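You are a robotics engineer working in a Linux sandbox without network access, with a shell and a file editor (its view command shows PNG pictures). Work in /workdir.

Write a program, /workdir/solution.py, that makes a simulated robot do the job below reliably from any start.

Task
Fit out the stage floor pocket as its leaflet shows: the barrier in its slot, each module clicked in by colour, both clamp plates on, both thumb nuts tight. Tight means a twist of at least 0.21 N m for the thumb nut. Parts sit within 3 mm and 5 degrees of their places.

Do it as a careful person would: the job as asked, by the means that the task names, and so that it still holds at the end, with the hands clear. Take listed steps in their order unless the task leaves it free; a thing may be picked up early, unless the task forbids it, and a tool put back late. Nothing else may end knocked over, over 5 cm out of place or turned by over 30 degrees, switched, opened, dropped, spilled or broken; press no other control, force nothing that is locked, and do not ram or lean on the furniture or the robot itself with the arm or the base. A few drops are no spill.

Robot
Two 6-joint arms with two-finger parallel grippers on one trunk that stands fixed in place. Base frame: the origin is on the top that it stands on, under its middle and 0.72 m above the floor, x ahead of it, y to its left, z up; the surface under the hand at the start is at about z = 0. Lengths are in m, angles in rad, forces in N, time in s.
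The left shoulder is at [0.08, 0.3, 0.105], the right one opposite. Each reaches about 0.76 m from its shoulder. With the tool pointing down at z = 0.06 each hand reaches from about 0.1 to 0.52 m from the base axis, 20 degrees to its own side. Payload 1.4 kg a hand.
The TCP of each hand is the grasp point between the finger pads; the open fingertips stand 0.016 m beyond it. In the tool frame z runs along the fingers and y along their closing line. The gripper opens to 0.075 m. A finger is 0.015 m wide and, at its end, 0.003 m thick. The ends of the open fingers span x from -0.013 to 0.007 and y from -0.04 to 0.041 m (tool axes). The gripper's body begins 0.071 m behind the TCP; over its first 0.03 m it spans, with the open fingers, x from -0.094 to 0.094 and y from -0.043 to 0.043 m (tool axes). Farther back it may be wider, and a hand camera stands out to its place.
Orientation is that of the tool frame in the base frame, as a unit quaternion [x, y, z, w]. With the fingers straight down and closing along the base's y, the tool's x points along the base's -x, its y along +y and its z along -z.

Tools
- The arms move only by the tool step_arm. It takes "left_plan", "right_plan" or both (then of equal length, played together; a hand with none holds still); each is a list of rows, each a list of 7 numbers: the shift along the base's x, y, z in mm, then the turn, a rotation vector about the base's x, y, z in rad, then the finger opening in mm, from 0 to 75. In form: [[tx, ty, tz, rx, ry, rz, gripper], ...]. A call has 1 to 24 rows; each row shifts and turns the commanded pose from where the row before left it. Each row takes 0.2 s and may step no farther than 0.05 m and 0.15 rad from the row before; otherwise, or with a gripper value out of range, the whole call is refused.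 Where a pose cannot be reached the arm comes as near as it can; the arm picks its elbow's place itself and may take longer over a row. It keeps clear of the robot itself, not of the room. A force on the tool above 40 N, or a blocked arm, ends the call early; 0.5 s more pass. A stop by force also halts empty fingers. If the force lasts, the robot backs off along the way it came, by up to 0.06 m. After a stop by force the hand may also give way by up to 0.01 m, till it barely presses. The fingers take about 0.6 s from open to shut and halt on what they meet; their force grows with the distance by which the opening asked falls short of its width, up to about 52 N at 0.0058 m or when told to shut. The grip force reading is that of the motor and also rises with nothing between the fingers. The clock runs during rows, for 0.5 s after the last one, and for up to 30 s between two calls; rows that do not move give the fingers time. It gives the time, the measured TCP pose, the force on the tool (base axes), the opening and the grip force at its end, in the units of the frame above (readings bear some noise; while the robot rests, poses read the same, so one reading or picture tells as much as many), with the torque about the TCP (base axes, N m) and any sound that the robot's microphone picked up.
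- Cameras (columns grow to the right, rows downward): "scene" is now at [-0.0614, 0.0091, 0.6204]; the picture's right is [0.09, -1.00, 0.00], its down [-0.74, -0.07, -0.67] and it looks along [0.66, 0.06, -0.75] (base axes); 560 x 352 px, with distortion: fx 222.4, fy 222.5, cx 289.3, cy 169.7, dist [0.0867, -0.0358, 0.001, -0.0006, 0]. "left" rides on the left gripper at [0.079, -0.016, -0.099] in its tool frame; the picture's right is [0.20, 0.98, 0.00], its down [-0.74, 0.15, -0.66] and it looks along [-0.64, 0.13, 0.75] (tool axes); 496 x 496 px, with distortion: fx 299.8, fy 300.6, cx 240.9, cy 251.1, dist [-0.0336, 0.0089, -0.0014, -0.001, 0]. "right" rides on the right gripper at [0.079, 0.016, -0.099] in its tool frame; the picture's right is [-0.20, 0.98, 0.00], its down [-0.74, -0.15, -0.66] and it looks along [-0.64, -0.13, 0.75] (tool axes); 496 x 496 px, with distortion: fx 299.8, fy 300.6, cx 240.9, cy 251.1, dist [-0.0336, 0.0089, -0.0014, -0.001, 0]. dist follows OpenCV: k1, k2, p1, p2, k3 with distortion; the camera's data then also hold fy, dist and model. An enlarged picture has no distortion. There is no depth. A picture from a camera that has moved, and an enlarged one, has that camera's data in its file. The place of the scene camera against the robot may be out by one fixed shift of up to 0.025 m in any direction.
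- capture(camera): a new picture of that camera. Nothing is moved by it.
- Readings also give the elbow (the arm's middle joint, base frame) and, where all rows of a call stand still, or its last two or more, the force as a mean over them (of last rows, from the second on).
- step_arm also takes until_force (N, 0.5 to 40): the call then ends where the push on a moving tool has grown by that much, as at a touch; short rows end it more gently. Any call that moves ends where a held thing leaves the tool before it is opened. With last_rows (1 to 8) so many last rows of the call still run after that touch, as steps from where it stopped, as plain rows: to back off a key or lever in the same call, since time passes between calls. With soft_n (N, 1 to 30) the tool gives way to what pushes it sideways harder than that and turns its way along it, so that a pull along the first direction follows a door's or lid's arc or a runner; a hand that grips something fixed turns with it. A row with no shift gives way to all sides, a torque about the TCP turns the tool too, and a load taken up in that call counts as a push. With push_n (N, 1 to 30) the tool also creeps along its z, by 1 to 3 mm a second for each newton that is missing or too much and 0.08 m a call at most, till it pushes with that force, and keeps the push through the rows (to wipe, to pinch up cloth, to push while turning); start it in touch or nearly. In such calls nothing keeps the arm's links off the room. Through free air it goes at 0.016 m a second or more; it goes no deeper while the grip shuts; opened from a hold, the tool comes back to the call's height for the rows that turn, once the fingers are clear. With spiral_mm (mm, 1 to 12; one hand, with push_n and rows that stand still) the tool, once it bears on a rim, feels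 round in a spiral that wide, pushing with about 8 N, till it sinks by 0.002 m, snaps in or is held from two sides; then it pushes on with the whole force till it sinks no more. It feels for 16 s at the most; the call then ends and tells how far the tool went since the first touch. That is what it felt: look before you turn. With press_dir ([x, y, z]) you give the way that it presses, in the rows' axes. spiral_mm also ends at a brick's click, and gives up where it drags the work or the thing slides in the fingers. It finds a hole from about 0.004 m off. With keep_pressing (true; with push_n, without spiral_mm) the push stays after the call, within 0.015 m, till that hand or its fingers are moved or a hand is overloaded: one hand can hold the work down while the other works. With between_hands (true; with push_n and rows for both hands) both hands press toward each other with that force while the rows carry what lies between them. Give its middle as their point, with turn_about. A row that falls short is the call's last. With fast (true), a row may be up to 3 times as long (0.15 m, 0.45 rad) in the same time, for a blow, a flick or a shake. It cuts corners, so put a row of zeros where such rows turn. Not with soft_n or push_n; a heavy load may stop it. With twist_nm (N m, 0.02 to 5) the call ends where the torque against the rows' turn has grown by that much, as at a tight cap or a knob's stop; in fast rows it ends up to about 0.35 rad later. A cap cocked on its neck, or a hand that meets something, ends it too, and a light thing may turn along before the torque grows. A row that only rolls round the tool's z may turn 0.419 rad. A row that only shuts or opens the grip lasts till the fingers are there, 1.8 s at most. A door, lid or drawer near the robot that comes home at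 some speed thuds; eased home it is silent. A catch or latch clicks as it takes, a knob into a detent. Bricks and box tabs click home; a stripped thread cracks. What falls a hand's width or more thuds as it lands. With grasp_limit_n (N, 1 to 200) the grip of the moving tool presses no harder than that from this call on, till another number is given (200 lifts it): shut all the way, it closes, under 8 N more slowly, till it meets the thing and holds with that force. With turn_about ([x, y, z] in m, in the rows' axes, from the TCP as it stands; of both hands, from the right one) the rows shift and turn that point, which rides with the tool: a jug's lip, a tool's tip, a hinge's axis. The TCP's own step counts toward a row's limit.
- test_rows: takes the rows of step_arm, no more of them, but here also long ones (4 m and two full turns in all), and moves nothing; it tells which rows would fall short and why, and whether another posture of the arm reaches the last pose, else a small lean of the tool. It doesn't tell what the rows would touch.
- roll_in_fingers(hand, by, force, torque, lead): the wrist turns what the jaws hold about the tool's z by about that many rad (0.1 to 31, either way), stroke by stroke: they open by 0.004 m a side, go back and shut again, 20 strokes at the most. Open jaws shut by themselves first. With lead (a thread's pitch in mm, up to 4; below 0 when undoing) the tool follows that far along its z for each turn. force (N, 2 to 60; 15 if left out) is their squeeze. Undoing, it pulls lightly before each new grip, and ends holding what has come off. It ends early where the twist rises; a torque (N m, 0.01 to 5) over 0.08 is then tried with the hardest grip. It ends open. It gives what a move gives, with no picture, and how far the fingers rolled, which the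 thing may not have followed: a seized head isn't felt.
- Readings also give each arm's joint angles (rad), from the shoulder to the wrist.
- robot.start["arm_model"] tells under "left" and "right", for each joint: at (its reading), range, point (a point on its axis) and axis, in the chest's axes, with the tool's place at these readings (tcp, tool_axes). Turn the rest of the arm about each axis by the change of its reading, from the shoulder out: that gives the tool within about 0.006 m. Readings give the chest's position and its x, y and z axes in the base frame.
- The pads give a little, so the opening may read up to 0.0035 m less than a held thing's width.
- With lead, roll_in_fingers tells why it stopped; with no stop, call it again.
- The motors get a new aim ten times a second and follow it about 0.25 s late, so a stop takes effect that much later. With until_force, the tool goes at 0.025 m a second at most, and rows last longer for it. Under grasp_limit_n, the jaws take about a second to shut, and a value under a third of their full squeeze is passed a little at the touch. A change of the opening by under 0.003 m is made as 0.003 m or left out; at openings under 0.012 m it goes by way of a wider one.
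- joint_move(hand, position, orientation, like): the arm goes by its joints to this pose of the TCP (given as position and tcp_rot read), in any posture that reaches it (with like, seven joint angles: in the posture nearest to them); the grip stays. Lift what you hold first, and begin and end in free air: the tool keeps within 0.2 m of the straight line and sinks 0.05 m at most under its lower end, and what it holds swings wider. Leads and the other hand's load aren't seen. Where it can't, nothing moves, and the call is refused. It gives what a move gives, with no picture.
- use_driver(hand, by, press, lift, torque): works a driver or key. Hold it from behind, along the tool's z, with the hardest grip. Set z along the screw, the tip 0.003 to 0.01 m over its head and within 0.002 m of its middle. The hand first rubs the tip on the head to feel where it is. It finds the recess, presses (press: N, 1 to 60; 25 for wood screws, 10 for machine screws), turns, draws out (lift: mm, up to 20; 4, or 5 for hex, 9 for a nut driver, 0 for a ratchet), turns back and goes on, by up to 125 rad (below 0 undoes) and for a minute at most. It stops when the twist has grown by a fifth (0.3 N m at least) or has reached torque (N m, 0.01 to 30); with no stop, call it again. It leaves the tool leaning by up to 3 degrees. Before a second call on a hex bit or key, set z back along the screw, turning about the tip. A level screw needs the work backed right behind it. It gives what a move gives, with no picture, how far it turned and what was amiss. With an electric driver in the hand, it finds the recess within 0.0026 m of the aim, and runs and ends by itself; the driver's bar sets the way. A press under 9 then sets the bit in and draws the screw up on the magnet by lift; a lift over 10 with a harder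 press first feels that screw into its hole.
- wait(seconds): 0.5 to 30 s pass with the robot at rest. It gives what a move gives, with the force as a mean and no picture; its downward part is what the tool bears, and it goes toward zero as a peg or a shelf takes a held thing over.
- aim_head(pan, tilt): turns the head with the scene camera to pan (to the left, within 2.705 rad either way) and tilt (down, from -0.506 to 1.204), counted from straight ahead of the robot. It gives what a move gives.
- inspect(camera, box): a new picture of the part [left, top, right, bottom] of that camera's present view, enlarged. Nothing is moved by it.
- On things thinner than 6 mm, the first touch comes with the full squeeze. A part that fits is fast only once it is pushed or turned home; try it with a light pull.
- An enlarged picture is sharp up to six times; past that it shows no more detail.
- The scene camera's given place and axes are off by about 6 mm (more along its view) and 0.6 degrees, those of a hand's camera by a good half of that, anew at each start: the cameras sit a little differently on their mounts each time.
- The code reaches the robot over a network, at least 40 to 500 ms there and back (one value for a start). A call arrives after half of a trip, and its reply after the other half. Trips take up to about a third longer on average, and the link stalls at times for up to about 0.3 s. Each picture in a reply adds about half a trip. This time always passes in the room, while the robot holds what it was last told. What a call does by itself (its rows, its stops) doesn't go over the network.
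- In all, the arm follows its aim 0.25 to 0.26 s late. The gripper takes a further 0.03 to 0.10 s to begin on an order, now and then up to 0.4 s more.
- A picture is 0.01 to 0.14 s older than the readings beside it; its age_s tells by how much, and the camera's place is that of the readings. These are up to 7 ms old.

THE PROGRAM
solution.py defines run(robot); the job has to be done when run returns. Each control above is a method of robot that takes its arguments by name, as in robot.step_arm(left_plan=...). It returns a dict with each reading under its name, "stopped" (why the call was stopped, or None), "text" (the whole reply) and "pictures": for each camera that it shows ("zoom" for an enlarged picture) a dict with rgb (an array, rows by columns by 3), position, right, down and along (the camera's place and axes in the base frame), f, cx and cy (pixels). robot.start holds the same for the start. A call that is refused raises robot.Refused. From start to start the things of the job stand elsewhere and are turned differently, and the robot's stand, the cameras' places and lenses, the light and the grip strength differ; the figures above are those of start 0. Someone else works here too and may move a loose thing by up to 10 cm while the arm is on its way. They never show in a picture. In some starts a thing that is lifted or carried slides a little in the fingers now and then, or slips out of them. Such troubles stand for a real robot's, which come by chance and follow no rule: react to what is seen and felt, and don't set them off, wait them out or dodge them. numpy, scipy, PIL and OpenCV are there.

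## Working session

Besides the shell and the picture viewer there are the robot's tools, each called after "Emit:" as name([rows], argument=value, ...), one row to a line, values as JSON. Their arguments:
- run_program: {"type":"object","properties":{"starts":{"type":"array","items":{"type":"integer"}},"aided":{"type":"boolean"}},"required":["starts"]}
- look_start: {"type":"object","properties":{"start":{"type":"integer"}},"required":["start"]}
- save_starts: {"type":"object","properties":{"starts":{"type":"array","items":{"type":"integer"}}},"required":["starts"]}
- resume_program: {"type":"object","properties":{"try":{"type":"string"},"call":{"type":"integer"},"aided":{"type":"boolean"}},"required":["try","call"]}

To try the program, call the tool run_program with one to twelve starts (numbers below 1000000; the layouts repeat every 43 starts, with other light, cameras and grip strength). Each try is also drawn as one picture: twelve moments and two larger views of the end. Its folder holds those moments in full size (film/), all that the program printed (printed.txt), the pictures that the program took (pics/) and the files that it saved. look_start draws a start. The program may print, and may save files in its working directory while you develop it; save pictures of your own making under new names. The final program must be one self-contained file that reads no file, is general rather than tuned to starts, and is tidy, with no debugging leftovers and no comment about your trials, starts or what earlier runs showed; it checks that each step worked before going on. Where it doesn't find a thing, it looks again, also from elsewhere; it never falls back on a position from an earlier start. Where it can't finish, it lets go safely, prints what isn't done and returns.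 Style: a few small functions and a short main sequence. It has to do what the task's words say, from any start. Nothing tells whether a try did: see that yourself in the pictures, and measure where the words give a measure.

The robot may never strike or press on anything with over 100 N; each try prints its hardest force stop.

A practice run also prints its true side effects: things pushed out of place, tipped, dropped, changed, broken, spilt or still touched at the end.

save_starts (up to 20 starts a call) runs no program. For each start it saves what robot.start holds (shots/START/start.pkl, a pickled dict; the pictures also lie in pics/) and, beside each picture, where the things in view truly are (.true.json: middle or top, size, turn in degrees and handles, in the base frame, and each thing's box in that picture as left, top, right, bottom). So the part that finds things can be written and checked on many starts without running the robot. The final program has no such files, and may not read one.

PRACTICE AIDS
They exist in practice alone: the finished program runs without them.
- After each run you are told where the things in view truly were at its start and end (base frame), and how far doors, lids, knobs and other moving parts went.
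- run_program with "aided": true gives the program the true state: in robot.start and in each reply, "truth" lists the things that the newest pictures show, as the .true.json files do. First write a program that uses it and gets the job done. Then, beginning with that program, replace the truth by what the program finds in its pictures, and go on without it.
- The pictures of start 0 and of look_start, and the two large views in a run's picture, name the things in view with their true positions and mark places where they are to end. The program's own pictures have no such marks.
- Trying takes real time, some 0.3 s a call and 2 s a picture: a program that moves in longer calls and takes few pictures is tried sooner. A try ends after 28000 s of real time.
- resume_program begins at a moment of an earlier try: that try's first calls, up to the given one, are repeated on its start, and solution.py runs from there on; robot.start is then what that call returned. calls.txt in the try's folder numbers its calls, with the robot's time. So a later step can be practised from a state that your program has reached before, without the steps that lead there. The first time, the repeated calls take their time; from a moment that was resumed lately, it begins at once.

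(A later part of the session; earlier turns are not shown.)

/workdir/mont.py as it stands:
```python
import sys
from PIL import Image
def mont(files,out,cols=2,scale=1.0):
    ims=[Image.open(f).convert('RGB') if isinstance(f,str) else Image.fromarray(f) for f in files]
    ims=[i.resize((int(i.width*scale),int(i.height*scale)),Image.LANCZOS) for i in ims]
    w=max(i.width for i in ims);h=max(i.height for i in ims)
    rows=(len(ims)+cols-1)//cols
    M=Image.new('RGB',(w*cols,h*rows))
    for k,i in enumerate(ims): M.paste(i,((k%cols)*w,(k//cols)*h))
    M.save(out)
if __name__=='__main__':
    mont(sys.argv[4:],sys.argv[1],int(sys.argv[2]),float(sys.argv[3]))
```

View /tmp/m.png

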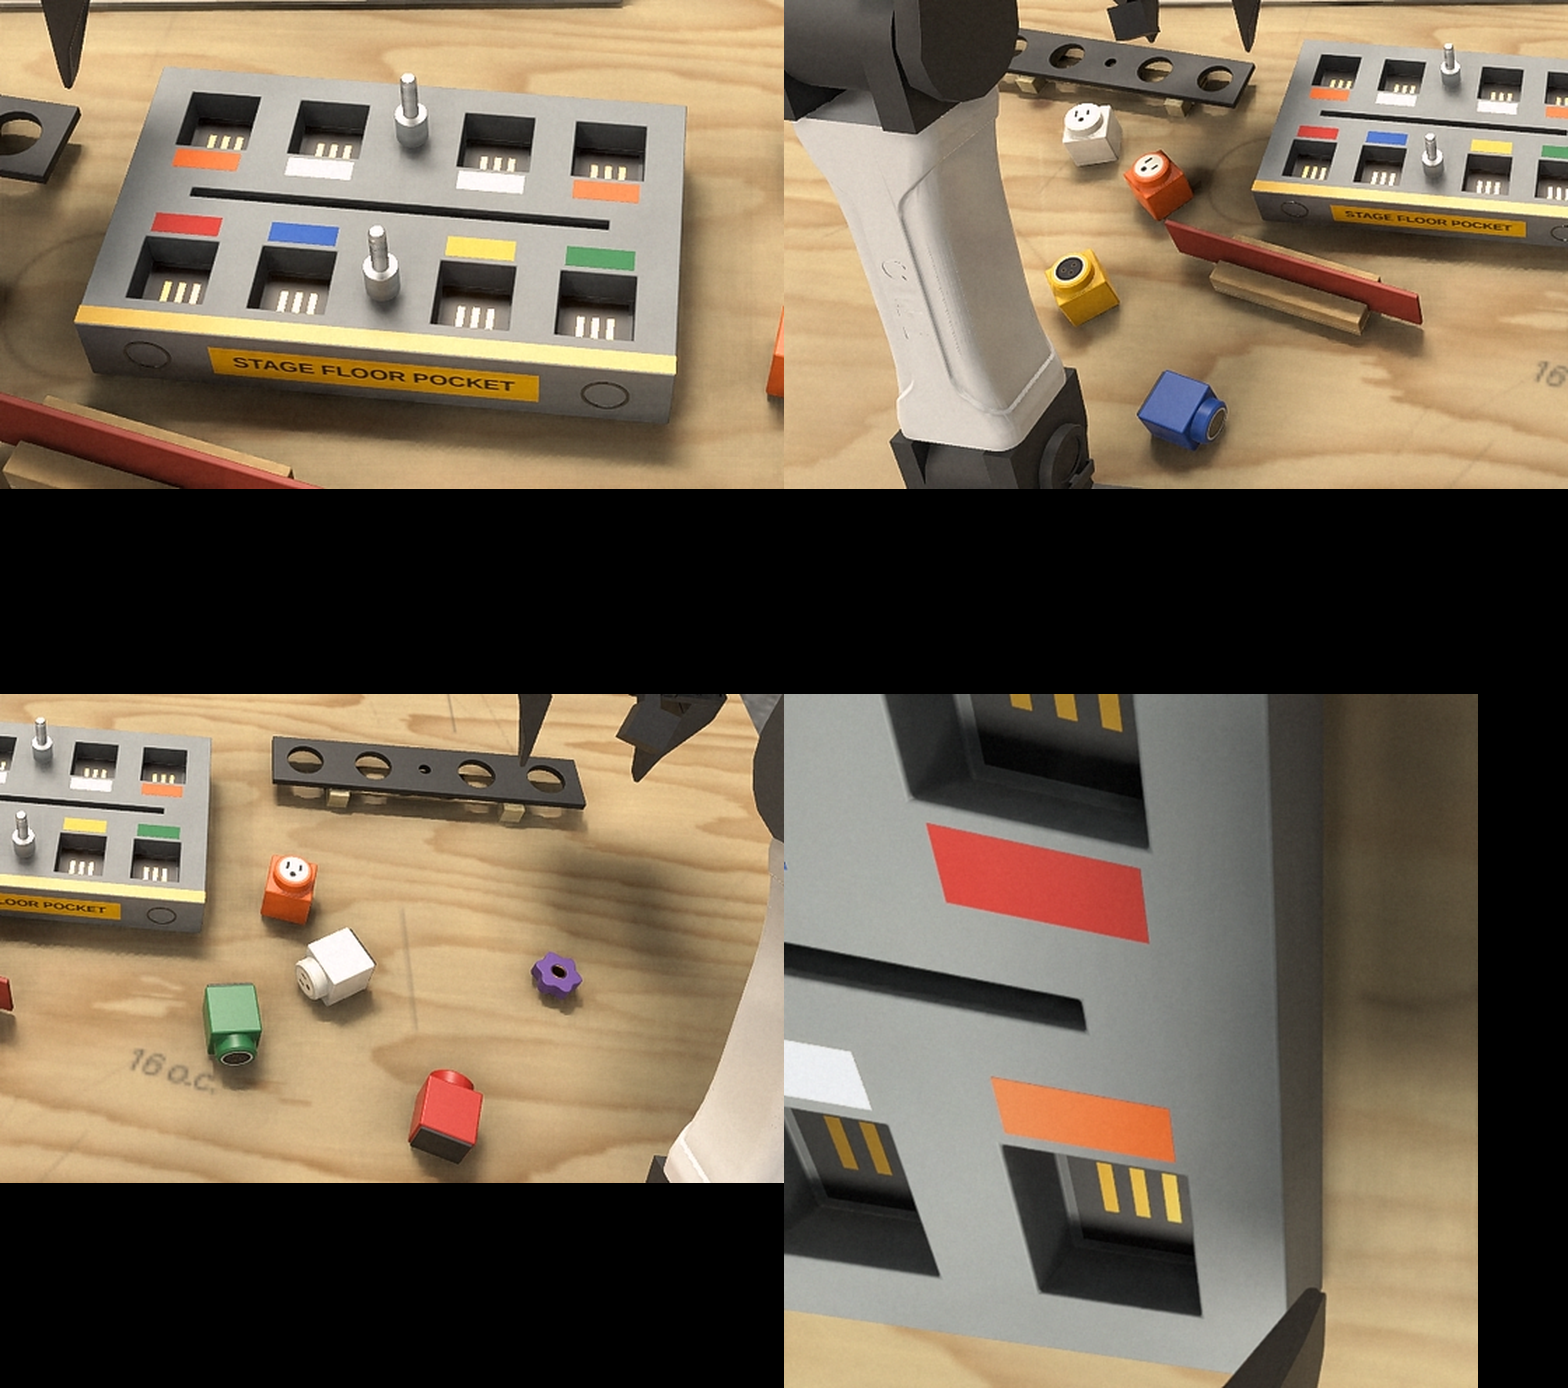

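View /workdir/runs/003_start0/film.png

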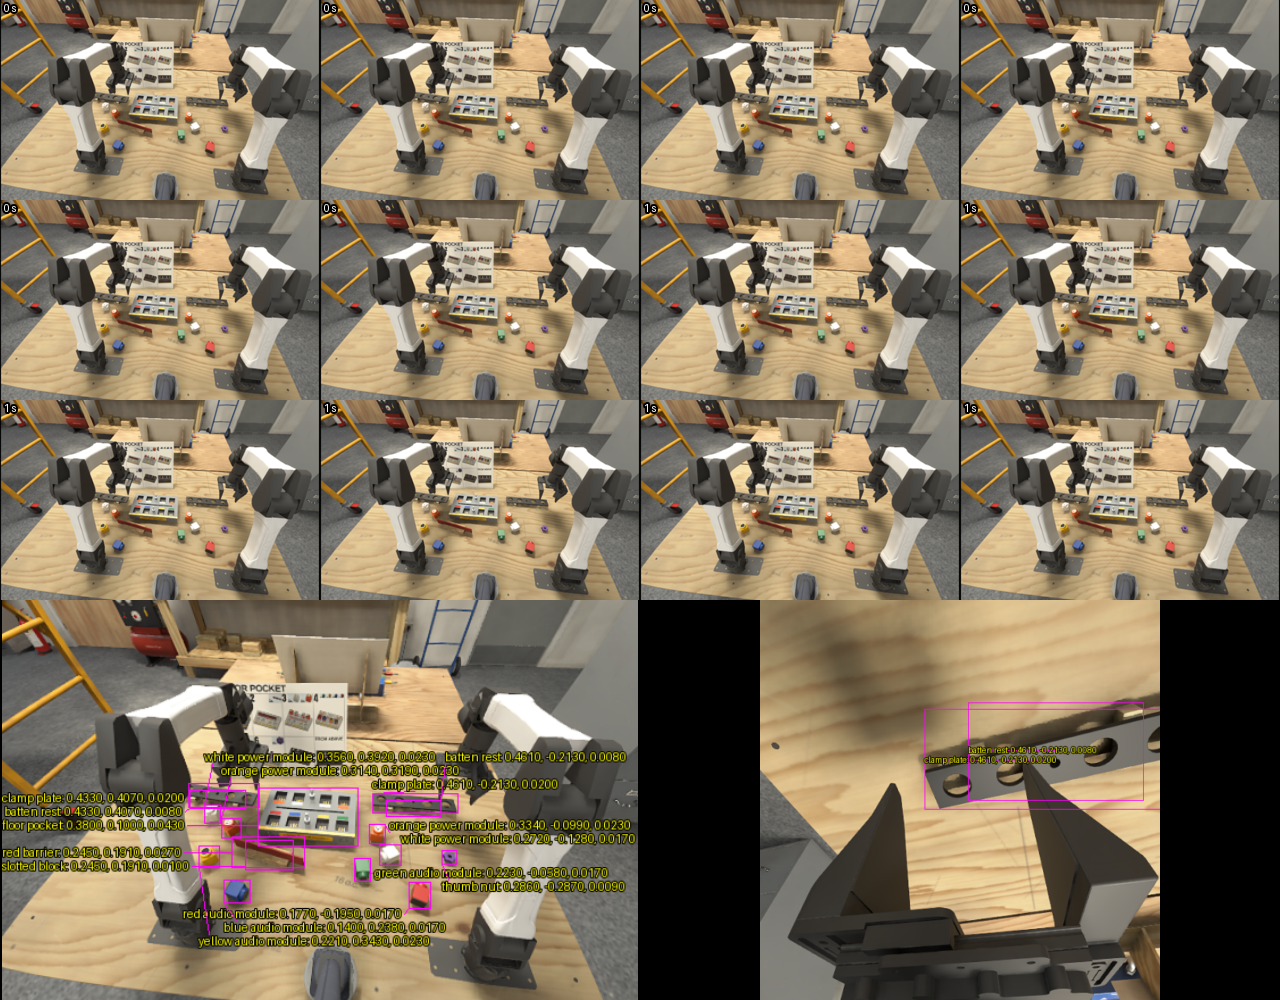

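```bash
cd /workdir && cat > stats.py <<'EOF'
import json,pickle,numpy as np
import matplotlib
EOF
python3 -c "import matplotlib" ; python3 - <<'EOF'
import json,pickle,numpy as np,glob
for s in range(20):
    T={}
    for f in glob.glob(f'/workdir/shots/{s}/pics/*.true.json'):
        for t in json.load(open(f))['things']:
            T[(t['name'],tuple(t['centre']))]=t
    d=pickle.load(open(f'/workdir/shots/{s}/start.pkl','rb'))
    print(s,'L',d['left_position'],'R',d['right_position'],d['head pan, tilt'])
    ab=lambda n:n.replace(' audio module','A').replace(' power module','P').replace('clamp ','').replace('thumb ','').replace('red barrier','bar').replace('floor ','')
    print('   ','; '.join(f"{ab(t['name'])} {t['centre'][0]*1000:.0f},{t['centre'][1]*1000:.0f} {t['yaw']:.0f}{'L' if t['tilt'] else ''}" for k,t in sorted(T.items()) if t['name'] not in('batten rest','slotted block')))
EOF
```

```text
0 L [0.3976, 0.2918, 0.1152] R [0.3996, -0.294, 0.1224] [0.091, 0.843]
    blueA 140,238 -103L; plate 433,407 -95; plate 461,-213 -90; pocket 380,100 -90; greenA 223,-58 -171L; orangeP 314,319 -128; orangeP 334,-99 -100; redA 177,-195 -16L; bar 245,191 -102; nut 286,-287 -169; whiteP 272,-128 121L; whiteP 356,392 -74; yellowA 221,343 -49
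1 L [0.2226, 0.618, 0.1086] R [0.3999, -0.2929, 0.1246] [0.202, 0.997]
    blueA 173,440 -72L; plate 455,-90 -90; plate 455,490 -90; greenA 218,61 -25L; orangeP 307,410 -40L; orangeP 379,19 104L; redA 206,-145 115L; bar 213,204 -98; nut 341,-109 46; nut 377,605 83; whiteP 292,482 -54; whiteP 302,1 -151L; yellowA 372,534 -95
2 L [0.3996, 0.292, 0.115] R [0.4004, -0.2928, 0.1223] [0.15, 1.0]
    blueA 159,304 141L; plate 465,415 -88; plate 547,-162 -76; pocket 380,100 -90; greenA 170,-64 2L; orangeP 246,-77 -88; orangeP 390,338 -4L; redA 79,-84 -38L; bar 219,118 -80; nut 261,-132 177; nut 339,390 74; whiteP 282,295 -66L; whiteP 420,-180 -97; yellowA 230,399 -3L
3 L [0.4001, 0.2921, 0.1152] R [0.3984, -0.292, 0.1229] [-0.04, 0.915]
    blueA 210,161 37L; plate 433,-325 -89; plate 468,277 -89; pocket 380,0 -90; greenA 196,-198 -58L; orangeP 260,229 5L; orangeP 366,-187 -118L; redA 303,-297 69L; bar 209,-10 -78; nut 191,-353 124; nut 250,374 119; whiteP 328,259 -103L; whiteP 367,-286 -78; yellowA 230,310 -61
4 L [0.3992, 0.293, 0.1153] R [0.3997, -0.2936, 0.1227] [0.113, 0.911]
    blueA 230,254 67L; plate 478,-216 -104; plate 485,420 -81; pocket 380,100 -90; pocket leaflet 659,52 -86; greenA 141,-5 -91L; orangeP 245,-59 -40L; orangeP 384,302 -173L; redA 233,-243 -135L; bar 226,104 -65; nut 187,-155 93; whiteP 327,366 -45L; whiteP 381,-140 103L
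5 L [0.3989, 0.2919, 0.1158] R [0.3988, -0.2935, 0.1223] [-0.12, 0.852]
    blueA 178,162 26L; plate 455,290 -90; plate 464,-321 -97; pocket 380,0 -90; greenA 300,-215 -5L; orangeP 319,204 -109; orangeP 377,-206 -59L; redA 321,-383 101L; bar 231,18 -93; nut 299,341 23; nut 308,-321 -13; whiteP 359,280 -70L; whiteP 381,-298 -97; yellowA 195,253 3L
6 L [0.3981, 0.2927, 0.1152] R [0.3986, -0.2921, 0.1222] [0.056, 0.993]
    plate 465,-191 -83; plate 473,399 -99; pocket 380,100 -90; pocket leaflet 655,119 -83; greenA 309,-131 -22L; orangeP 226,209 120L; orangeP 306,-72 -179L; redA 203,-172 -118L; bar 253,64 -83; nut 309,-249 89; whiteP 378,-159 -179L; whiteP 381,342 -129L; yellowA 316,360 -112
7 L [0.3977, 0.2928, 0.1151] R [0.4001, -0.2925, 0.1227] [0.295, 0.867]
    blueA 167,229 158L; plate 450,-140 -86; plate 518,474 -90; pocket 380,200 -90; pocket leaflet 679,241 -92; greenA 199,-47 -114L; orangeP 236,348 171L; orangeP 277,27 -66; redA 119,9 -87L; bar 241,166 -91; nut 290,-172 68; whiteP 298,-37 -19L; yellowA 186,470 128L
8 L [0.3993, 0.2923, 0.1153] R [0.3988, -0.2922, 0.1227] [0.086, 1.021]
    blueA 209,221 -78; plate 496,392 -89; plate 530,-171 -99; pocket 380,100 -90; pocket leaflet 677,233 -90; greenA 147,-66 -86L; orangeP 301,-107 -51L; orangeP 382,296 168L; redA 233,-188 174L; bar 225,48 -113; nut 420,-274 35; whiteP 255,385 178L; whiteP 435,-126 -117L; yellowA 256,305 -67L
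9 L [0.4, 0.2929, 0.1169] R [0.1567, -0.5363, 0.123] [-0.3, 1.002]
    blueA 205,-108 144L; plate 243,126 -47; plate 684,-319 -48; pocket leaflet 620,8 -55; greenA 382,-407 -84L; orangeP 274,-11 -62L; orangeP 505,-366 178L; redA 410,-496 -84L; bar 306,-257 -56; nut 209,59 -25; nut 619,-472 112; whiteP 172,-169 53L; whiteP 524,-448 -155L; yellowA 69,-154 -6L
10 L [0.2051, 0.6235, 0.1089] R [0.4, -0.2935, 0.1228] [0.148, 0.998]
    blueA 152,433 -140L; plate 455,490 -90; plate 482,-116 -83; greenA 199,56 161L; orangeP 370,15 -119; orangeP 380,386 5L; redA 191,-66 129L; bar 213,248 -111; nut 238,-161 -145; nut 274,486 90; whiteP 280,-61 106L; whiteP 364,489 21L; yellowA 233,424 156L
11 L [0.3997, 0.2926, 0.1171] R [0.3989, -0.292, 0.1231] [0.159, 1.082]
    blueA 203,158 -121L; plate 460,-298 -90; plate 462,336 -118; pocket 380,0 -90; greenA 255,-212 -119L; orangeP 304,193 143L; orangeP 369,-199 -39L; redA 242,-298 64L; bar 201,3 -109; nut 276,353 70; nut 323,-311 -78; whiteP 268,293 171L; whiteP 388,-298 122L; yellowA 228,226 -119L
12 L [0.3957, 0.2929, 0.1246] R [0.3989, -0.2929, 0.1223] [0.15, 0.972]
    blueA 216,160 40L; plate 443,341 -83; plate 523,-316 -114; pocket 380,0 -90; greenA 260,-200 38L; orangeP 337,174 164L; orangeP 340,-204 77L; redA 126,-160 -165L; bar 215,-10 -96; nut 286,-360 -19; nut 326,267 120; whiteP 261,257 -55; whiteP 399,-219 -85L; yellowA 186,257 146L
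13 L [0.399, 0.292, 0.1154] R [0.3996, -0.2933, 0.1225] [0.157, 1.016]
    blueA 198,186 97L; plate 436,434 -95; plate 509,-208 -108; pocket 380,100 -90; pocket leaflet 601,193 -90; greenA 161,-107 -149L; orangeP 330,290 97L; orangeP 398,-83 81L; redA 239,-244 -151L; bar 212,45 -74; nut 309,-225 -77; whiteP 290,364 -68; whiteP 404,-214 -52L; yellowA 203,245 -97
14 L [0.399, 0.2935, 0.1148] R [0.4004, -0.2923, 0.1224] [-0.026, 1.035]
    blueA 146,100 -76L; plate 460,-314 -97; plate 484,325 -68; pocket 380,0 -90; greenA 263,-187 126L; orangeP 262,227 17L; orangeP 369,-204 -85L; redA 243,-260 -86L; bar 253,-3 -83; nut 339,399 52; nut 387,-263 76; whiteP 304,-287 -101; whiteP 361,240 -81; yellowA 207,153 -55
15 L [0.3979, 0.2928, 0.1073] R [0.4004, -0.2931, 0.1211] [-0.115, 0.885]
    blueA 233,198 -18L; plate 455,-290 -90; plate 534,310 -113; pocket 380,0 -90; greenA 212,-142 73L; orangeP 279,-176 -178L; orangeP 297,252 -82L; redA 266,-342 86L; bar 206,22 -109; nut 249,338 -61; nut 383,-362 -21; whiteP 303,-263 155L; whiteP 379,226 -78; yellowA 173,204 -91
16 L [0.3995, 0.2918, 0.1133] R [0.3998, -0.293, 0.1226] [0.407, 0.941]
    blueA 214,356 116L; plate 455,490 -90; plate 537,-90 -95; pocket 380,200 -90; pocket leaflet 629,287 -98; greenA 148,69 -116L; orangeP 331,408 -23L; orangeP 339,-18 9L; redA 159,-113 -101L; bar 225,159 -78; nut 314,602 -95; nut 385,-183 95; whiteP 271,510 170L; whiteP 316,-133 -71L; yellowA 161,480 -59L
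17 L [0.4001, 0.2919, 0.1155] R [0.3996, -0.2927, 0.1227] [0.136, 0.965]
    blueA 117,157 173L; plate 489,302 -102; plate 512,-288 -75; pocket 380,0 -90; greenA 185,-138 -91L; orangeP 387,215 160L; orangeP 406,-238 76L; redA 216,-241 -127L; bar 219,24 -82; nut 293,368 82; nut 404,-385 -87; whiteP 293,-290 -125L; whiteP 333,304 5L; yellowA 201,263 -84L
18 L [0.4006, 0.2908, 0.1156] R [0.3991, -0.292, 0.1222] [-0.007, 0.895]
    blueA 305,283 4L; plate 443,-199 -85; plate 485,407 -107; pocket 380,100 -90; greenA 296,-138 100L; orangeP 350,-81 -84; orangeP 370,295 82L; redA 156,-200 29L; bar 228,150 -117; nut 276,-308 -49; whiteP 265,403 -110; whiteP 349,-211 -36L; yellowA 230,317 24L
19 L [0.4003, 0.2929, 0.1149] R [0.3992, -0.2921, 0.1225] [0.08, 0.962]
    blueA 262,173 3L; plate 455,-290 -90; plate 507,303 -91; pocket leaflet 628,-105 -95; greenA 188,-207 -97L; orangeP 384,-183 -127L; orangeP 416,220 -88; redA 240,-353 -22L; bar 239,-29 -75; nut 174,295 -172; nut 373,-371 -179; whiteP 241,254 -164L; whiteP 314,-219 -177L; yellowA 171,208 80LTraceback (most recent call last):
  File "<string>", line 1, in <module>
    import matplotlib
ModuleNotFoundError: No module named 'matplotlib'
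```

```bash
cd /workdir && python3 - <<'EOF'
import pickle
from mont import mont
ims=[pickle.load(open(f'shots/{s}/start.pkl','rb'))['pictures']['scene']['rgb'] for s in range(2,14)]
print([i.shape for i in ims])
mont(ims,'/tmp/m.png',3,1.0)
for s in range(6):
    d=pickle.load(open(f'shots/{s}/start.pkl','rb'))
    for c,p in d['pictures'].items(): print(s,c,p['position'],p['f'],p['cx'],p['cy'],p['dist'],p['rgb'].shape)
EOF
```

```text
[(352, 560, 3), (352, 560, 3), (352, 560, 3), (352, 560, 3), (352, 560, 3), (352, 560, 3), (352, 560, 3), (352, 560, 3), (352, 560, 3), (352, 560, 3), (352, 560, 3), (352, 560, 3)]
0 scene [-0.0614  0.0091  0.6204] 222.4 289.3 169.7 [ 0.0867 -0.0358  0.001  -0.0006  0.    ] (352, 560, 3)
0 right [ 0.3211 -0.2801  0.2231] 299.8 240.9 251.1 [-0.0336  0.0089 -0.0014 -0.001   0.    ] (496, 496, 3)
0 left [0.3196 0.2771 0.2158] 299.8 240.9 251.1 [-0.0336  0.0089 -0.0014 -0.001   0.    ] (496, 496, 3)
1 scene [-0.0752  0.0175  0.6061] 258.3 289.3 169.7 [ 0.0867 -0.0358  0.001  -0.0006  0.    ] (352, 560, 3)
1 right [ 0.3214 -0.2771  0.2247] 299.8 240.9 251.1 [-0.0336  0.0089 -0.0014 -0.001   0.    ] (496, 496, 3)
1 left [0.1426 0.5976 0.2064] 299.8 240.9 251.1 [-0.0336  0.0089 -0.0014 -0.001   0.    ] (496, 496, 3)
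2 scene [-0.0746  0.0129  0.6059] 285.6 289.3 169.7 [ 0.0867 -0.0358  0.001  -0.0006  0.    ] (352, 560, 3)
2 right [ 0.3218 -0.2772  0.2226] 299.8 240.9 251.1 [-0.0336  0.0089 -0.0014 -0.001   0.    ] (496, 496, 3)
2 left [0.3206 0.2772 0.2149] 299.8 240.9 251.1 [-0.0336  0.0089 -0.0014 -0.001   0.    ] (496, 496, 3)
3 scene [-0.0666 -0.0037  0.6135] 264.0 289.3 169.7 [ 0.0867 -0.0358  0.001  -0.0006  0.    ] (352, 560, 3)
3 right [ 0.3202 -0.2772  0.2237] 299.8 240.9 251.1 [-0.0336  0.0089 -0.0014 -0.001   0.    ] (496, 496, 3)
3 left [0.3211 0.2775 0.215 ] 299.8 240.9 251.1 [-0.0336  0.0089 -0.0014 -0.001   0.    ] (496, 496, 3)
4 scene [-0.0669  0.0107  0.6138] 223.1 289.3 169.7 [ 0.0867 -0.0358  0.001  -0.0006  0.    ] (352, 560, 3)
4 right [ 0.3215 -0.2788  0.2234] 299.8 240.9 251.1 [-0.0336  0.0089 -0.0014 -0.001   0.    ] (496, 496, 3)
4 left [0.32   0.2772 0.215 ] 299.8 240.9 251.1 [-0.0336  0.0089 -0.0014 -0.001   0.    ] (496, 496, 3)
5 scene [-0.0623 -0.0119  0.6194] 234.7 289.3 169.7 [ 0.0867 -0.0358  0.001  -0.0006  0.    ] (352, 560, 3)
5 right [ 0.3203 -0.2782  0.2232] 299.8 240.9 251.1 [-0.0336  0.0089 -0.0014 -0.001   0.    ] (496, 496, 3)
5 left [0.3197 0.2776 0.2156] 299.8 240.9 251.1 [-0.0336  0.0089 -0.0014 -0.001   0.    ] (496, 496, 3)
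```

View /tmp/m.png

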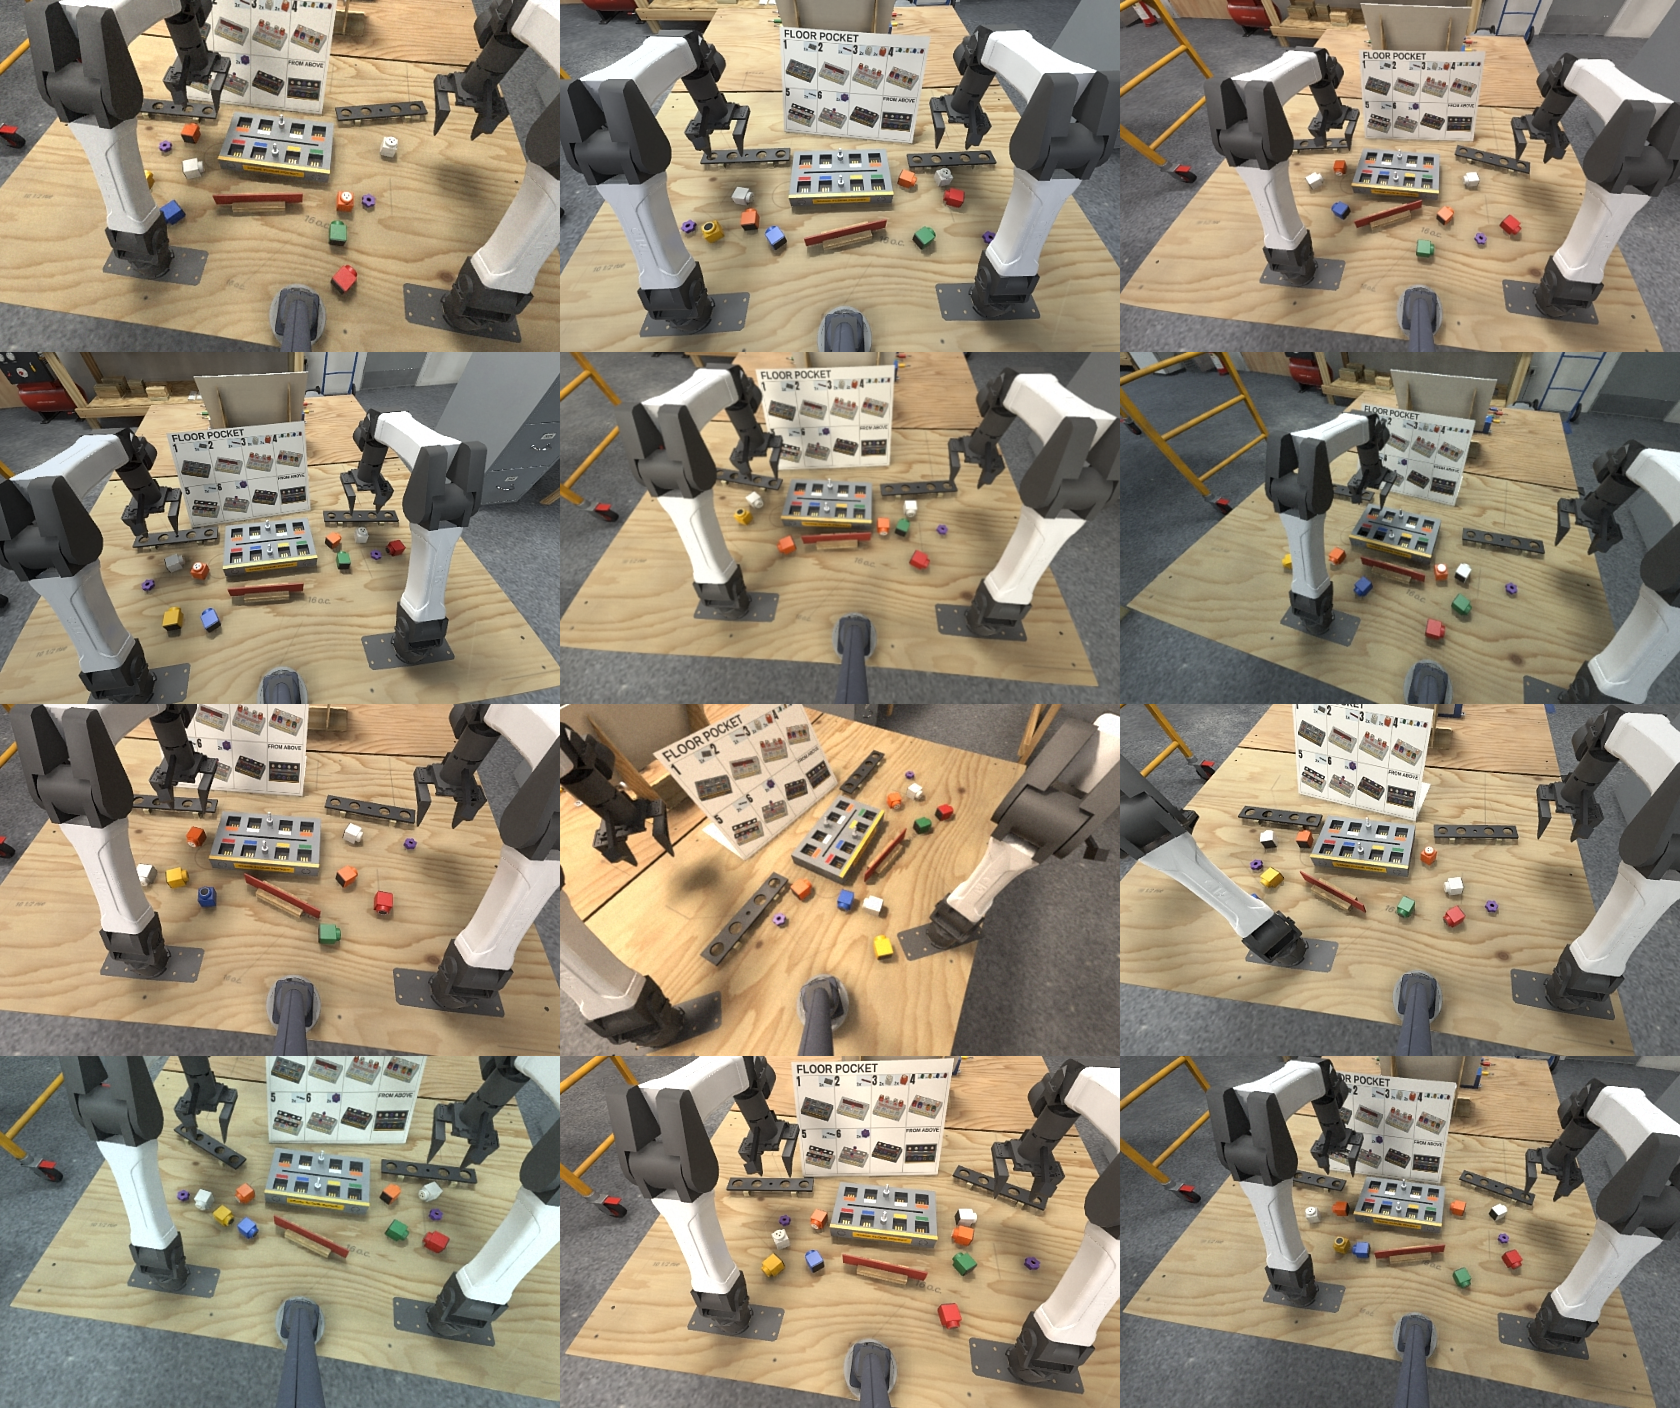

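```bash
cd /workdir
cat > solution.py <<'EOF'
import numpy as np, pickle, time
from scipy.spatial.transform import Rotation as Rot
LOG=[]
def run(robot):
    cmd={h:[np.array(robot.start[h+'_position']),Rot.from_quat(robot.start[h+'_tcp_rot'])] for h in('left','right')}
    def go(h,p,R,g=75,**kw):
        p=np.array(p,float)
        d=(p-cmd[h][0]); rv=(R*cmd[h][1].inv()).as_rotvec()
        n=int(max(np.linalg.norm(d)/0.03,np.linalg.norm(rv)/0.12))+1
        rows=[list(d*1000/n)+list(rv/n)+[g]]*n
        t=time.time()
        r=robot.step_arm(**{h+'_plan':rows},**kw)
        cmd[h]=[p,R]
        print('--',h,p,'real',round(time.time()-t,2),list(r.get('pictures',{})))
        print('   err',np.round((r[h+'_position']-p)*1000,1),np.round(np.degrees((Rot.from_quat(r[h+'_tcp_rot'])*R.inv()).as_rotvec()),2),r[h+'_contact_force'],r['stopped'])
        LOG.append((h,p,R.as_matrix(),r))
        return r
    D=Rot.from_quat([0,1,0,0])
    Z=lambda a:Rot.from_euler('z',a,degrees=True)
    r=go('left',[0.36,0.29,0.16],D)
    print(r['text']); print(r.keys())
    def snap(c):
        t=time.time(); r=robot.capture(camera=c); print('cap',time.time()-t); LOG.append((c,None,None,r))
    for p,R in (([0.40,0.12,0.15],Z(-20)*D),([0.40,0.1,0.12],D),([0.34,0.1,0.12],D),([0.38,0.1,0.14],Z(-80)*D),([0.38,0.1,0.14],Z(50)*D),([0.42,0.14,0.2],Rot.from_euler('y',-20,degrees=True)*D),([0.3,0.1,0.2],Rot.from_euler('y',20,degrees=True)*D)):
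        go('left',p,R); snap('left')
    go('left',[0.3,0.2,0.15],D)
    for k in range(8):
        go('left',[0.3+0.001*(k+1),0.2,0.15],D)
    for k in range(8):
        go('left',[0.308,0.2+0.001*(k+1),0.15],D)
    t=time.time(); r=robot.wait(seconds=1); print(time.time()-t,r['text'])
    t=time.time(); r=robot.test_rows(left_plan=[[120,-200,-40,0,0,0,75],[20,0,0,0,0,0,75],[20,0,0,0,0,0,75]]); print(time.time()-t,r)
    pickle.dump(LOG,open('log.pkl','wb'))
EOF
```

```text
(no output)
```

Emit:
run_program(starts=[0])

```text
start 0: the program ran to its end; ended at 31 s after 34 calls; force stops 0; side effects: none; picture: runs/004_start0/film.png
truly, at the start (base frame, m): red barrier middle [0.245, 0.191, 0.027], turned -102.0 degrees; clamp plate middle [0.433, 0.407, 0.02], turned -95.0 degrees; clamp plate middle [0.461, -0.213, 0.02], turned -90.0 degrees; red audio module middle [0.177, -0.195, 0.017], turned -16.0 degrees; blue audio module middle [0.14, 0.238, 0.017], turned -103.0 degrees; yellow audio module middle [0.221, 0.343, 0.023], turned -49.0 degrees; green audio module middle [0.223, -0.058, 0.017], turned -171.0 degrees; orange power module middle [0.314, 0.319, 0.023], turned -128.0 degrees; white power module middle [0.272, -0.128, 0.017], turned 121.0 degrees; white power module middle [0.356, 0.392, 0.023], turned -74.0 degrees; orange power module middle [0.334, -0.099, 0.023], turned -100.0 degrees; thumb nut middle [0.286, -0.287, 0.009], turned -169.0 degrees; batten rest middle [0.461, -0.213, 0.008], turned -90.0 degrees; batten rest middle [0.433, 0.407, 0.008], turned -95.0 degrees; slotted block middle [0.245, 0.191, 0.01], turned -102.0 degrees; floor pocket middle [0.38, 0.1, 0.043], turned -90.0 degrees
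truly, at the end (base frame, m): red barrier middle [0.245, 0.191, 0.027], turned -102.0 degrees; clamp plate middle [0.433, 0.407, 0.02], turned -95.0 degrees; clamp plate middle [0.461, -0.213, 0.02], turned -90.0 degrees; red audio module middle [0.177, -0.195, 0.017], turned -16.0 degrees; blue audio module middle [0.14, 0.238, 0.017], turned -103.0 degrees; yellow audio module middle [0.221, 0.343, 0.023], turned -49.0 degrees; green audio module middle [0.223, -0.058, 0.017], turned -171.0 degrees; orange power module middle [0.314, 0.319, 0.023], turned -128.0 degrees; white power module middle [0.272, -0.128, 0.017], turned 121.0 degrees; white power module middle [0.356, 0.392, 0.023], turned -74.0 degrees; orange power module middle [0.334, -0.099, 0.023], turned -100.0 degrees; thumb nut middle [0.253, 0.472, 0.009], turned 85.0 degrees; thumb nut middle [0.286, -0.287, 0.009], turned -169.0 degrees; batten rest middle [0.461, -0.213, 0.008], turned -90.0 degrees; batten rest middle [0.433, 0.407, 0.008], turned -95.0 degrees; slotted block middle [0.245, 0.191, 0.01], turned -102.0 degrees
0.94 []
   err [65.7 94.8  0.6] [ -1.39 -27.91   8.22] [0.7, -0.9, 0.9] None
-- left [0.304 0.2   0.15 ] real 0.98 []
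   err [64.9 94.8  0.6] [ -1.39 -27.91   8.22] [0.4, -1.8, 0.5] None
-- left [0.305 0.2   0.15 ] real 1.47 []
   err [64.  94.8  0.6] [ -1.39 -27.91   8.22] [-0.2, -1.6, 2.0] None
-- left [0.306 0.2   0.15 ] real 0.67 []
   err [63.  94.8  0.7] [ -1.39 -27.91   8.22] [0.4, -0.9, -0.1] None
-- left [0.307 0.2   0.15 ] real 0.62 []
   err [62.2 94.8  0.7] [ -1.39 -28.02   8.22] [-0.6, -1.4, -0.1] None
-- left [0.308 0.2   0.15 ] real 0.67 []
   err [61.3 94.8  0.8] [ -1.39 -28.02   8.22] [-2.3, -1.7, 0.0] None
-- left [0.308 0.201 0.15 ] real 0.63 []
   err [61.4 93.9  0.8] [ -1.39 -28.02   8.22] [-2.0, -0.4, -0.3] None
-- left [0.308 0.202 0.15 ] real 0.68 []
   err [61.6 94.2  1.1] [ -1.39 -28.02   8.22] [-2.0, -1.3, -0.4] None
-- left [0.308 0.203 0.15 ] real 1.01 []
   err [61.7 94.1  1. ] [ -1.39 -28.02   8.22] [-2.0, -1.0, -0.9] None
-- left [0.308 0.204 0.15 ] real 0.96 []
   err [62.3 94.   1.2] [ -1.39 -28.16   8.23] [-0.8, -2.0, -1.1] None
-- left [0.308 0.205 0.15 ] real 0.74 []
   err [62.2 93.7  1.2] [ -1.51 -28.27   8.23] [-1.0, -1.1, 0.0] None
-- left [0.308 0.206 0.15 ] real 0.78 []
   err [62.3 93.8  1.3] [ -1.51 -28.27   8.23] [-1.6, -1.3, -0.8] None
-- left [0.308 0.207 0.15 ] real 0.69 []
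   err [62.5 93.9  1.1] [ -1.51 -28.27   8.23] [-1.5, -1.9, -0.5] None
-- left [0.308 0.208 0.15 ] real 0.65 []
   err [62.3 94.2  1.3] [ -1.51 -28.27   8.23] [-1.4, -1.1, -0.6] None
1.2582285404205322 time: 30.8
left_position: [0.3704, 0.3023, 0.1513]
left_tcp_rot: [-0.071, 0.967, -0.013, 0.244]
left_contact_force: [-1.3, -1.2, 0.3]
left_mean force: [-1.75, -1.14, -0.42]
left_moment: [0.04, 0.07, 0.1]
left_finger_gap: 0.0749
left_finger_force: 0.1
left_joint angles: [-0.024, -0.138, 0.0, 1.881, 0.906, 1.569, 0.12]
left_elbow: [0.0441, 0.3002, 0.3671]
right_position: [0.3997, -0.2938, 0.1224]
right_tcp_rot: [-0.009, 1.0, 0.009, -0.003]
right_contact_force: [0.5, 1.1, -0.1]
right_mean force: [-0.11, 0.03, -0.24]
right_moment: [0.0, 0.02, 0.02]
right_finger_gap: 0.0749
right_finger_force: 0.0
right_joint angles: [0.01, 0.445, 0.0, 1.29, 1.412, 1.553, -0.009]
right_elbow: [0.194, -0.2991, 0.3429]
chest position: [0.0, -0.0001, 0.1051]
chest axes: [[1.0, 0.0, 0.0], [0.0, 1.0, 0.0], [0.0, 0.0, 1.0]]
head pan, tilt: [0.091, 0.843]
0.3632965087890625 {'stopped': None, 'text': 'every row is in reach', 'every row is in reach': '', 'pictures': {}}
```

```bash
cd /workdir; head -75 runs/004_start0/printed.txt | cut -c1-300; ls runs/004_start0 runs/004_start0/pics
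```

```text
-- left [0.36 0.29 0.16] real 1.52 []
   err [ 8.7  0.2 -3.3] [-1.03 -1.26  0.  ] [1.8, 0.8, 0.6] None
time: 1.0
left_position: [0.3687, 0.2902, 0.1567]
left_tcp_rot: [0.0, 1.0, -0.009, 0.011]
left_contact_force: [1.8, 0.8, 0.6]
left_moment: [-0.06, -0.05, -0.04]
left_finger_gap: 0.0749
left_finger_force: 0.1
left_joint angles: [0.019, 0.302, 0.0, 1.346, 1.471, 1.553, 0.019]
left_elbow: [0.1589, 0.2979, 0.3571]
right_position: [0.3997, -0.2937, 0.1224]
right_tcp_rot: [-0.009, 1.0, 0.009, -0.003]
right_contact_force: [0.2, 0.3, -0.3]
right_moment: [0.02, 0.0, 0.03]
right_finger_gap: 0.0749
right_finger_force: 0.0
right_joint angles: [0.01, 0.445, 0.0, 1.29, 1.412, 1.553, -0.009]
right_elbow: [0.194, -0.2991, 0.3429]
left joints allow a turn about the tool's z of: [2.094, -2.094]
chest position: [0.0, -0.0001, 0.1051]
chest axes: [[1.0, 0.0, 0.0], [0.0, 1.0, 0.0], [0.0, 0.0, 1.0]]
head pan, tilt: [0.091, 0.843]
dict_keys(['stopped', 'text', 'time', 'left_position', 'left_tcp_rot', 'left_contact_force', 'left_moment', 'left_finger_gap', 'left_finger_force', 'left_joint angles', 'left_elbow', 'right_position', 'right_tcp_rot', 'right_contact_force', 'right_moment', 'right_finger_gap', 'right_finger_force', '
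-- left [0.4  0.12 0.15] real 2.12 []
   err [-17.3  66.8   3.2] [-1.31 -0.82  6.9 ] [-5.8, 2.4, -4.9] None
cap 1.0380423069000244
-- left [0.4  0.1  0.12] real 1.2 []
   err [-19.2  69.7   9.5] [-0.92 -0.23  5.96] [1.6, -0.2, 2.4] None
cap 0.8913924694061279
-- left [0.34 0.1  0.12] real 1.15 []
   err [-17.3  68.1   1.9] [-0.11  1.49  6.99] [4.2, -1.4, 2.0] None
cap 0.9109323024749756
-- left [0.38 0.1  0.14] real 3.46 []
   err [-18.2  67.8   2.7] [-1.34 -0.52 10.36] [-4.3, 3.3, -3.3] None
cap 1.3347911834716797
-- left [0.38 0.1  0.14] real 3.82 []
   err [-19.9  62.1  -1.1] [-0.11  1.59  4.77] [5.1, -3.0, 2.4] None
cap 1.006077527999878
-- left [0.42 0.14 0.2 ] real 2.19 []
   err [-23.5  62.8 -12.1] [-2.25  3.5   8.8 ] [0.1, -1.4, -2.0] None
cap 1.5492231845855713
-- left [0.3 0.1 0.2] real 1.03 []
   err [ 72.6 100.6   1.1] [  1.5  -30.76   7.16] [-3.6, 2.7, -3.9] None
cap 0.8671410083770752
-- left [0.3  0.2  0.15] real 1.19 []
   err [60.1 95.8 -1.9] [ -0.69 -25.81   9.49] [3.2, -0.9, 2.8] None
-- left [0.301 0.2   0.15 ] real 0.67 []
   err [67.5 94.7  0.5] [ -1.39 -27.8    8.22] [2.8, -1.1, 2.5] None
-- left [0.302 0.2   0.15 ] real 0.96 []
   err [66.6 94.7  0.5] [ -1.39 -27.8    8.22] [2.5, -1.8, 1.3] None
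-- left [0.303 0.2   0.15 ] real 0.94 []
   err [65.7 94.8  0.6] [ -1.39 -27.91   8.22] [0.7, -0.9, 0.9] None
-- left [0.304 0.2   0.15 ] real 0.98 []
   err [64.9 94.8  0.6] [ -1.39 -27.91   8.22] [0.4, -1.8, 0.5] None
-- left [0.305 0.2   0.15 ] real 1.47 []
   err [64.  94.8  0.6] [ -1.39 -27.91   8.22] [-0.2, -1.6, 2.0] None
-- left [0.306 0.2   0.15 ] real 0.67 []
   err [63.  94.8  0.7] [ -1.39 -27.91   8.22] [0.4, -0.9, -0.1] None
-- left [0.307 0.2   0.15 ] real 0.62 []
   err [62.2 94.8  0.7] [ -1.39 -28.02   8.22] [-0.6, -1.4, -0.1] None
-- left [0.308 0.2   0.15 ] real 0.67 []
   err [61.3 94.8  0.8] [ -1.39 -28.02   8.22] [-2.3, -1.7, 0.0] None
-- left [0.308 0.201 0.15 ] real 0.63 []
   err [61.4 93.9  0.8] [ -1.39 -28.02   8.22] [-2.0, -0.4, -0.3] None
-- left [0.308 0.202 0.15 ] real 0.68 []
   err [61.6 94.2  1.1] [ -1.39 -28.02   8.22] [-2.0, -1.3, -0.4] None
-- left [0.308 0.203 0.15 ] real 1.01 []
   err [61.7 94.1  1. ] [ -1.39 -28.02   8.22] [-2.0, -1.0, -0.9] None
-- left [0.308 0.204 0.15 ] real 0.96 []
   err [62.3 94.   1.2] [ -1.39 -28.16   8.23] [-0.8, -2.0, -1.1] None
-- left [0.308 0.205 0.15 ] real 0.74 []
   err [62.2 93.7  1.2] [ -1.51 -28.27   8.23] [-1.0, -1.1, 0.0] None
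-- left [0.308 0.206 0.15 ] real 0.78 []
   err [62.3 93.8  1.3] [ -1.51 -28.27   8.23] [-1.6, -1.3, -0.8] None
runs/004_start0:
calls.txt
film
film.png
log.pkl
pics
printed.txt
solution.py

runs/004_start0/pics:
000_left.json
000_left.png
000_right.json
000_right.png
000_scene.json
000_scene.png
003_left.json
003_left.png
005_left.json
005_left.png
007_left.json
007_left.png
010_left.json
010_left.png
012_left.json
012_left.png
015_left.json
015_left.png
017_left.json
017_left.png
```

```bash
cd /workdir && python3 - <<'EOF'
import pickle,numpy as np
L=pickle.load(open('runs/004_start0/log.pkl','rb'))
base=set(L[0][3].keys())
for h,p,R,r in L[:16]:
    if p is None: continue
    print(p,r['left_position'],r['left_joint angles'],r['time'])
    for l in r['text'].split('\n'):
        if not any(l.startswith(k) for k in ('time','left_','right_','chest','head')): print('     ',l)
print(L[0][3].keys())
print(L[1][3].keys())
EOF
python3 mont.py /tmp/m.png 3 1.0 runs/004_start0/pics/0{03,05,07,10,12,15}_left.png
```

```text
[0.36 0.29 0.16] [0.3687, 0.2902, 0.1567] [0.019, 0.302, 0.0, 1.346, 1.471, 1.553, 0.019] 1.0
      left joints allow a turn about the tool's z of: [2.094, -2.094]
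[0.4  0.12 0.15] [0.3827, 0.1868, 0.1532] [0.319, 0.443, 0.0, 1.162, 1.513, 1.555, 0.091] 2.3
      left hand out of reach, approached as far as the arm can: row 4 (row 4: joint 4 at its end (1 is at the shoulder); short by 0.01 m and 0.017 rad)
      left joints allow a turn about the tool's z of: [2.269, -1.92]
[0.4  0.1  0.12] [0.3808, 0.1697, 0.1295] [0.326, 0.44, 0.0, 1.267, 1.424, 1.559, 0.429] 3.6
      left joints allow a turn about the tool's z of: [2.618, -1.571]
[0.34 0.1  0.12] [0.3227, 0.1681, 0.1219] [0.386, 0.248, 0.0, 1.564, 1.354, 1.559, 0.508] 4.8
      left joints allow a turn about the tool's z of: [2.793, -1.571]
[0.38 0.1  0.14] [0.3618, 0.1678, 0.1427] [0.494, 0.33, 0.0, 1.365, 1.426, 1.557, -0.719] 7.9
      left joints allow a turn about the tool's z of: [1.222, -2.967]
[0.38 0.1  0.14] [0.3601, 0.1621, 0.1389] [0.298, 0.291, 0.0, 1.438, 1.438, 1.562, 1.255] 12.3
      left joints allow a turn about the tool's z of: [3.491, -0.698]
[0.42 0.14 0.2 ] [0.3965, 0.2028, 0.1879] [0.271, 0.234, 0.0, 1.3, 1.333, 1.656, 0.421] 14.6
      left joints allow a turn about the tool's z of: [2.618, -1.745]
[0.3 0.1 0.2] [0.3726, 0.2006, 0.2011] [0.29, 0.262, 0.0, 1.204, 1.499, 1.639, 0.41] 15.6
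      left hand out of reach, approached as far as the arm can: row 2 (row 2: joint 4 at its end (1 is at the shoulder); short by 0.005 m and 0.035 rad)
      left joints allow a turn about the tool's z of: [2.618, -1.571]
[0.3  0.2  0.15] [0.3601, 0.2958, 0.1481] [0.003, -0.14, 0.0, 1.883, 0.949, 1.597, 0.166] 17.1
      left joints allow a turn about the tool's z of: [2.269, -1.92]
dict_keys(['stopped', 'text', 'time', 'left_position', 'left_tcp_rot', 'left_contact_force', 'left_moment', 'left_finger_gap', 'left_finger_force', 'left_joint angles', 'left_elbow', 'right_position', 'right_tcp_rot', 'right_contact_force', 'right_moment', 'right_finger_gap', 'right_finger_force', 'right_joint angles', 'right_elbow', "left joints allow a turn about the tool's z of", 'chest position', 'chest axes', 'head pan, tilt', 'pictures'])
dict_keys(['stopped', 'text', 'time', 'left_position', 'left_tcp_rot', 'left_contact_force', 'left_moment', 'left_finger_gap', 'left_finger_force', 'left_joint angles', 'left_elbow', 'left hand out of reach, approached as far as the arm can', 'right_position', 'right_tcp_rot', 'right_contact_force', 'right_moment', 'right_finger_gap', 'right_finger_force', 'right_joint angles', 'right_elbow', "left joints allow a turn about the tool's z of", 'chest position', 'chest axes', 'head pan, tilt', 'pictures'])
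```

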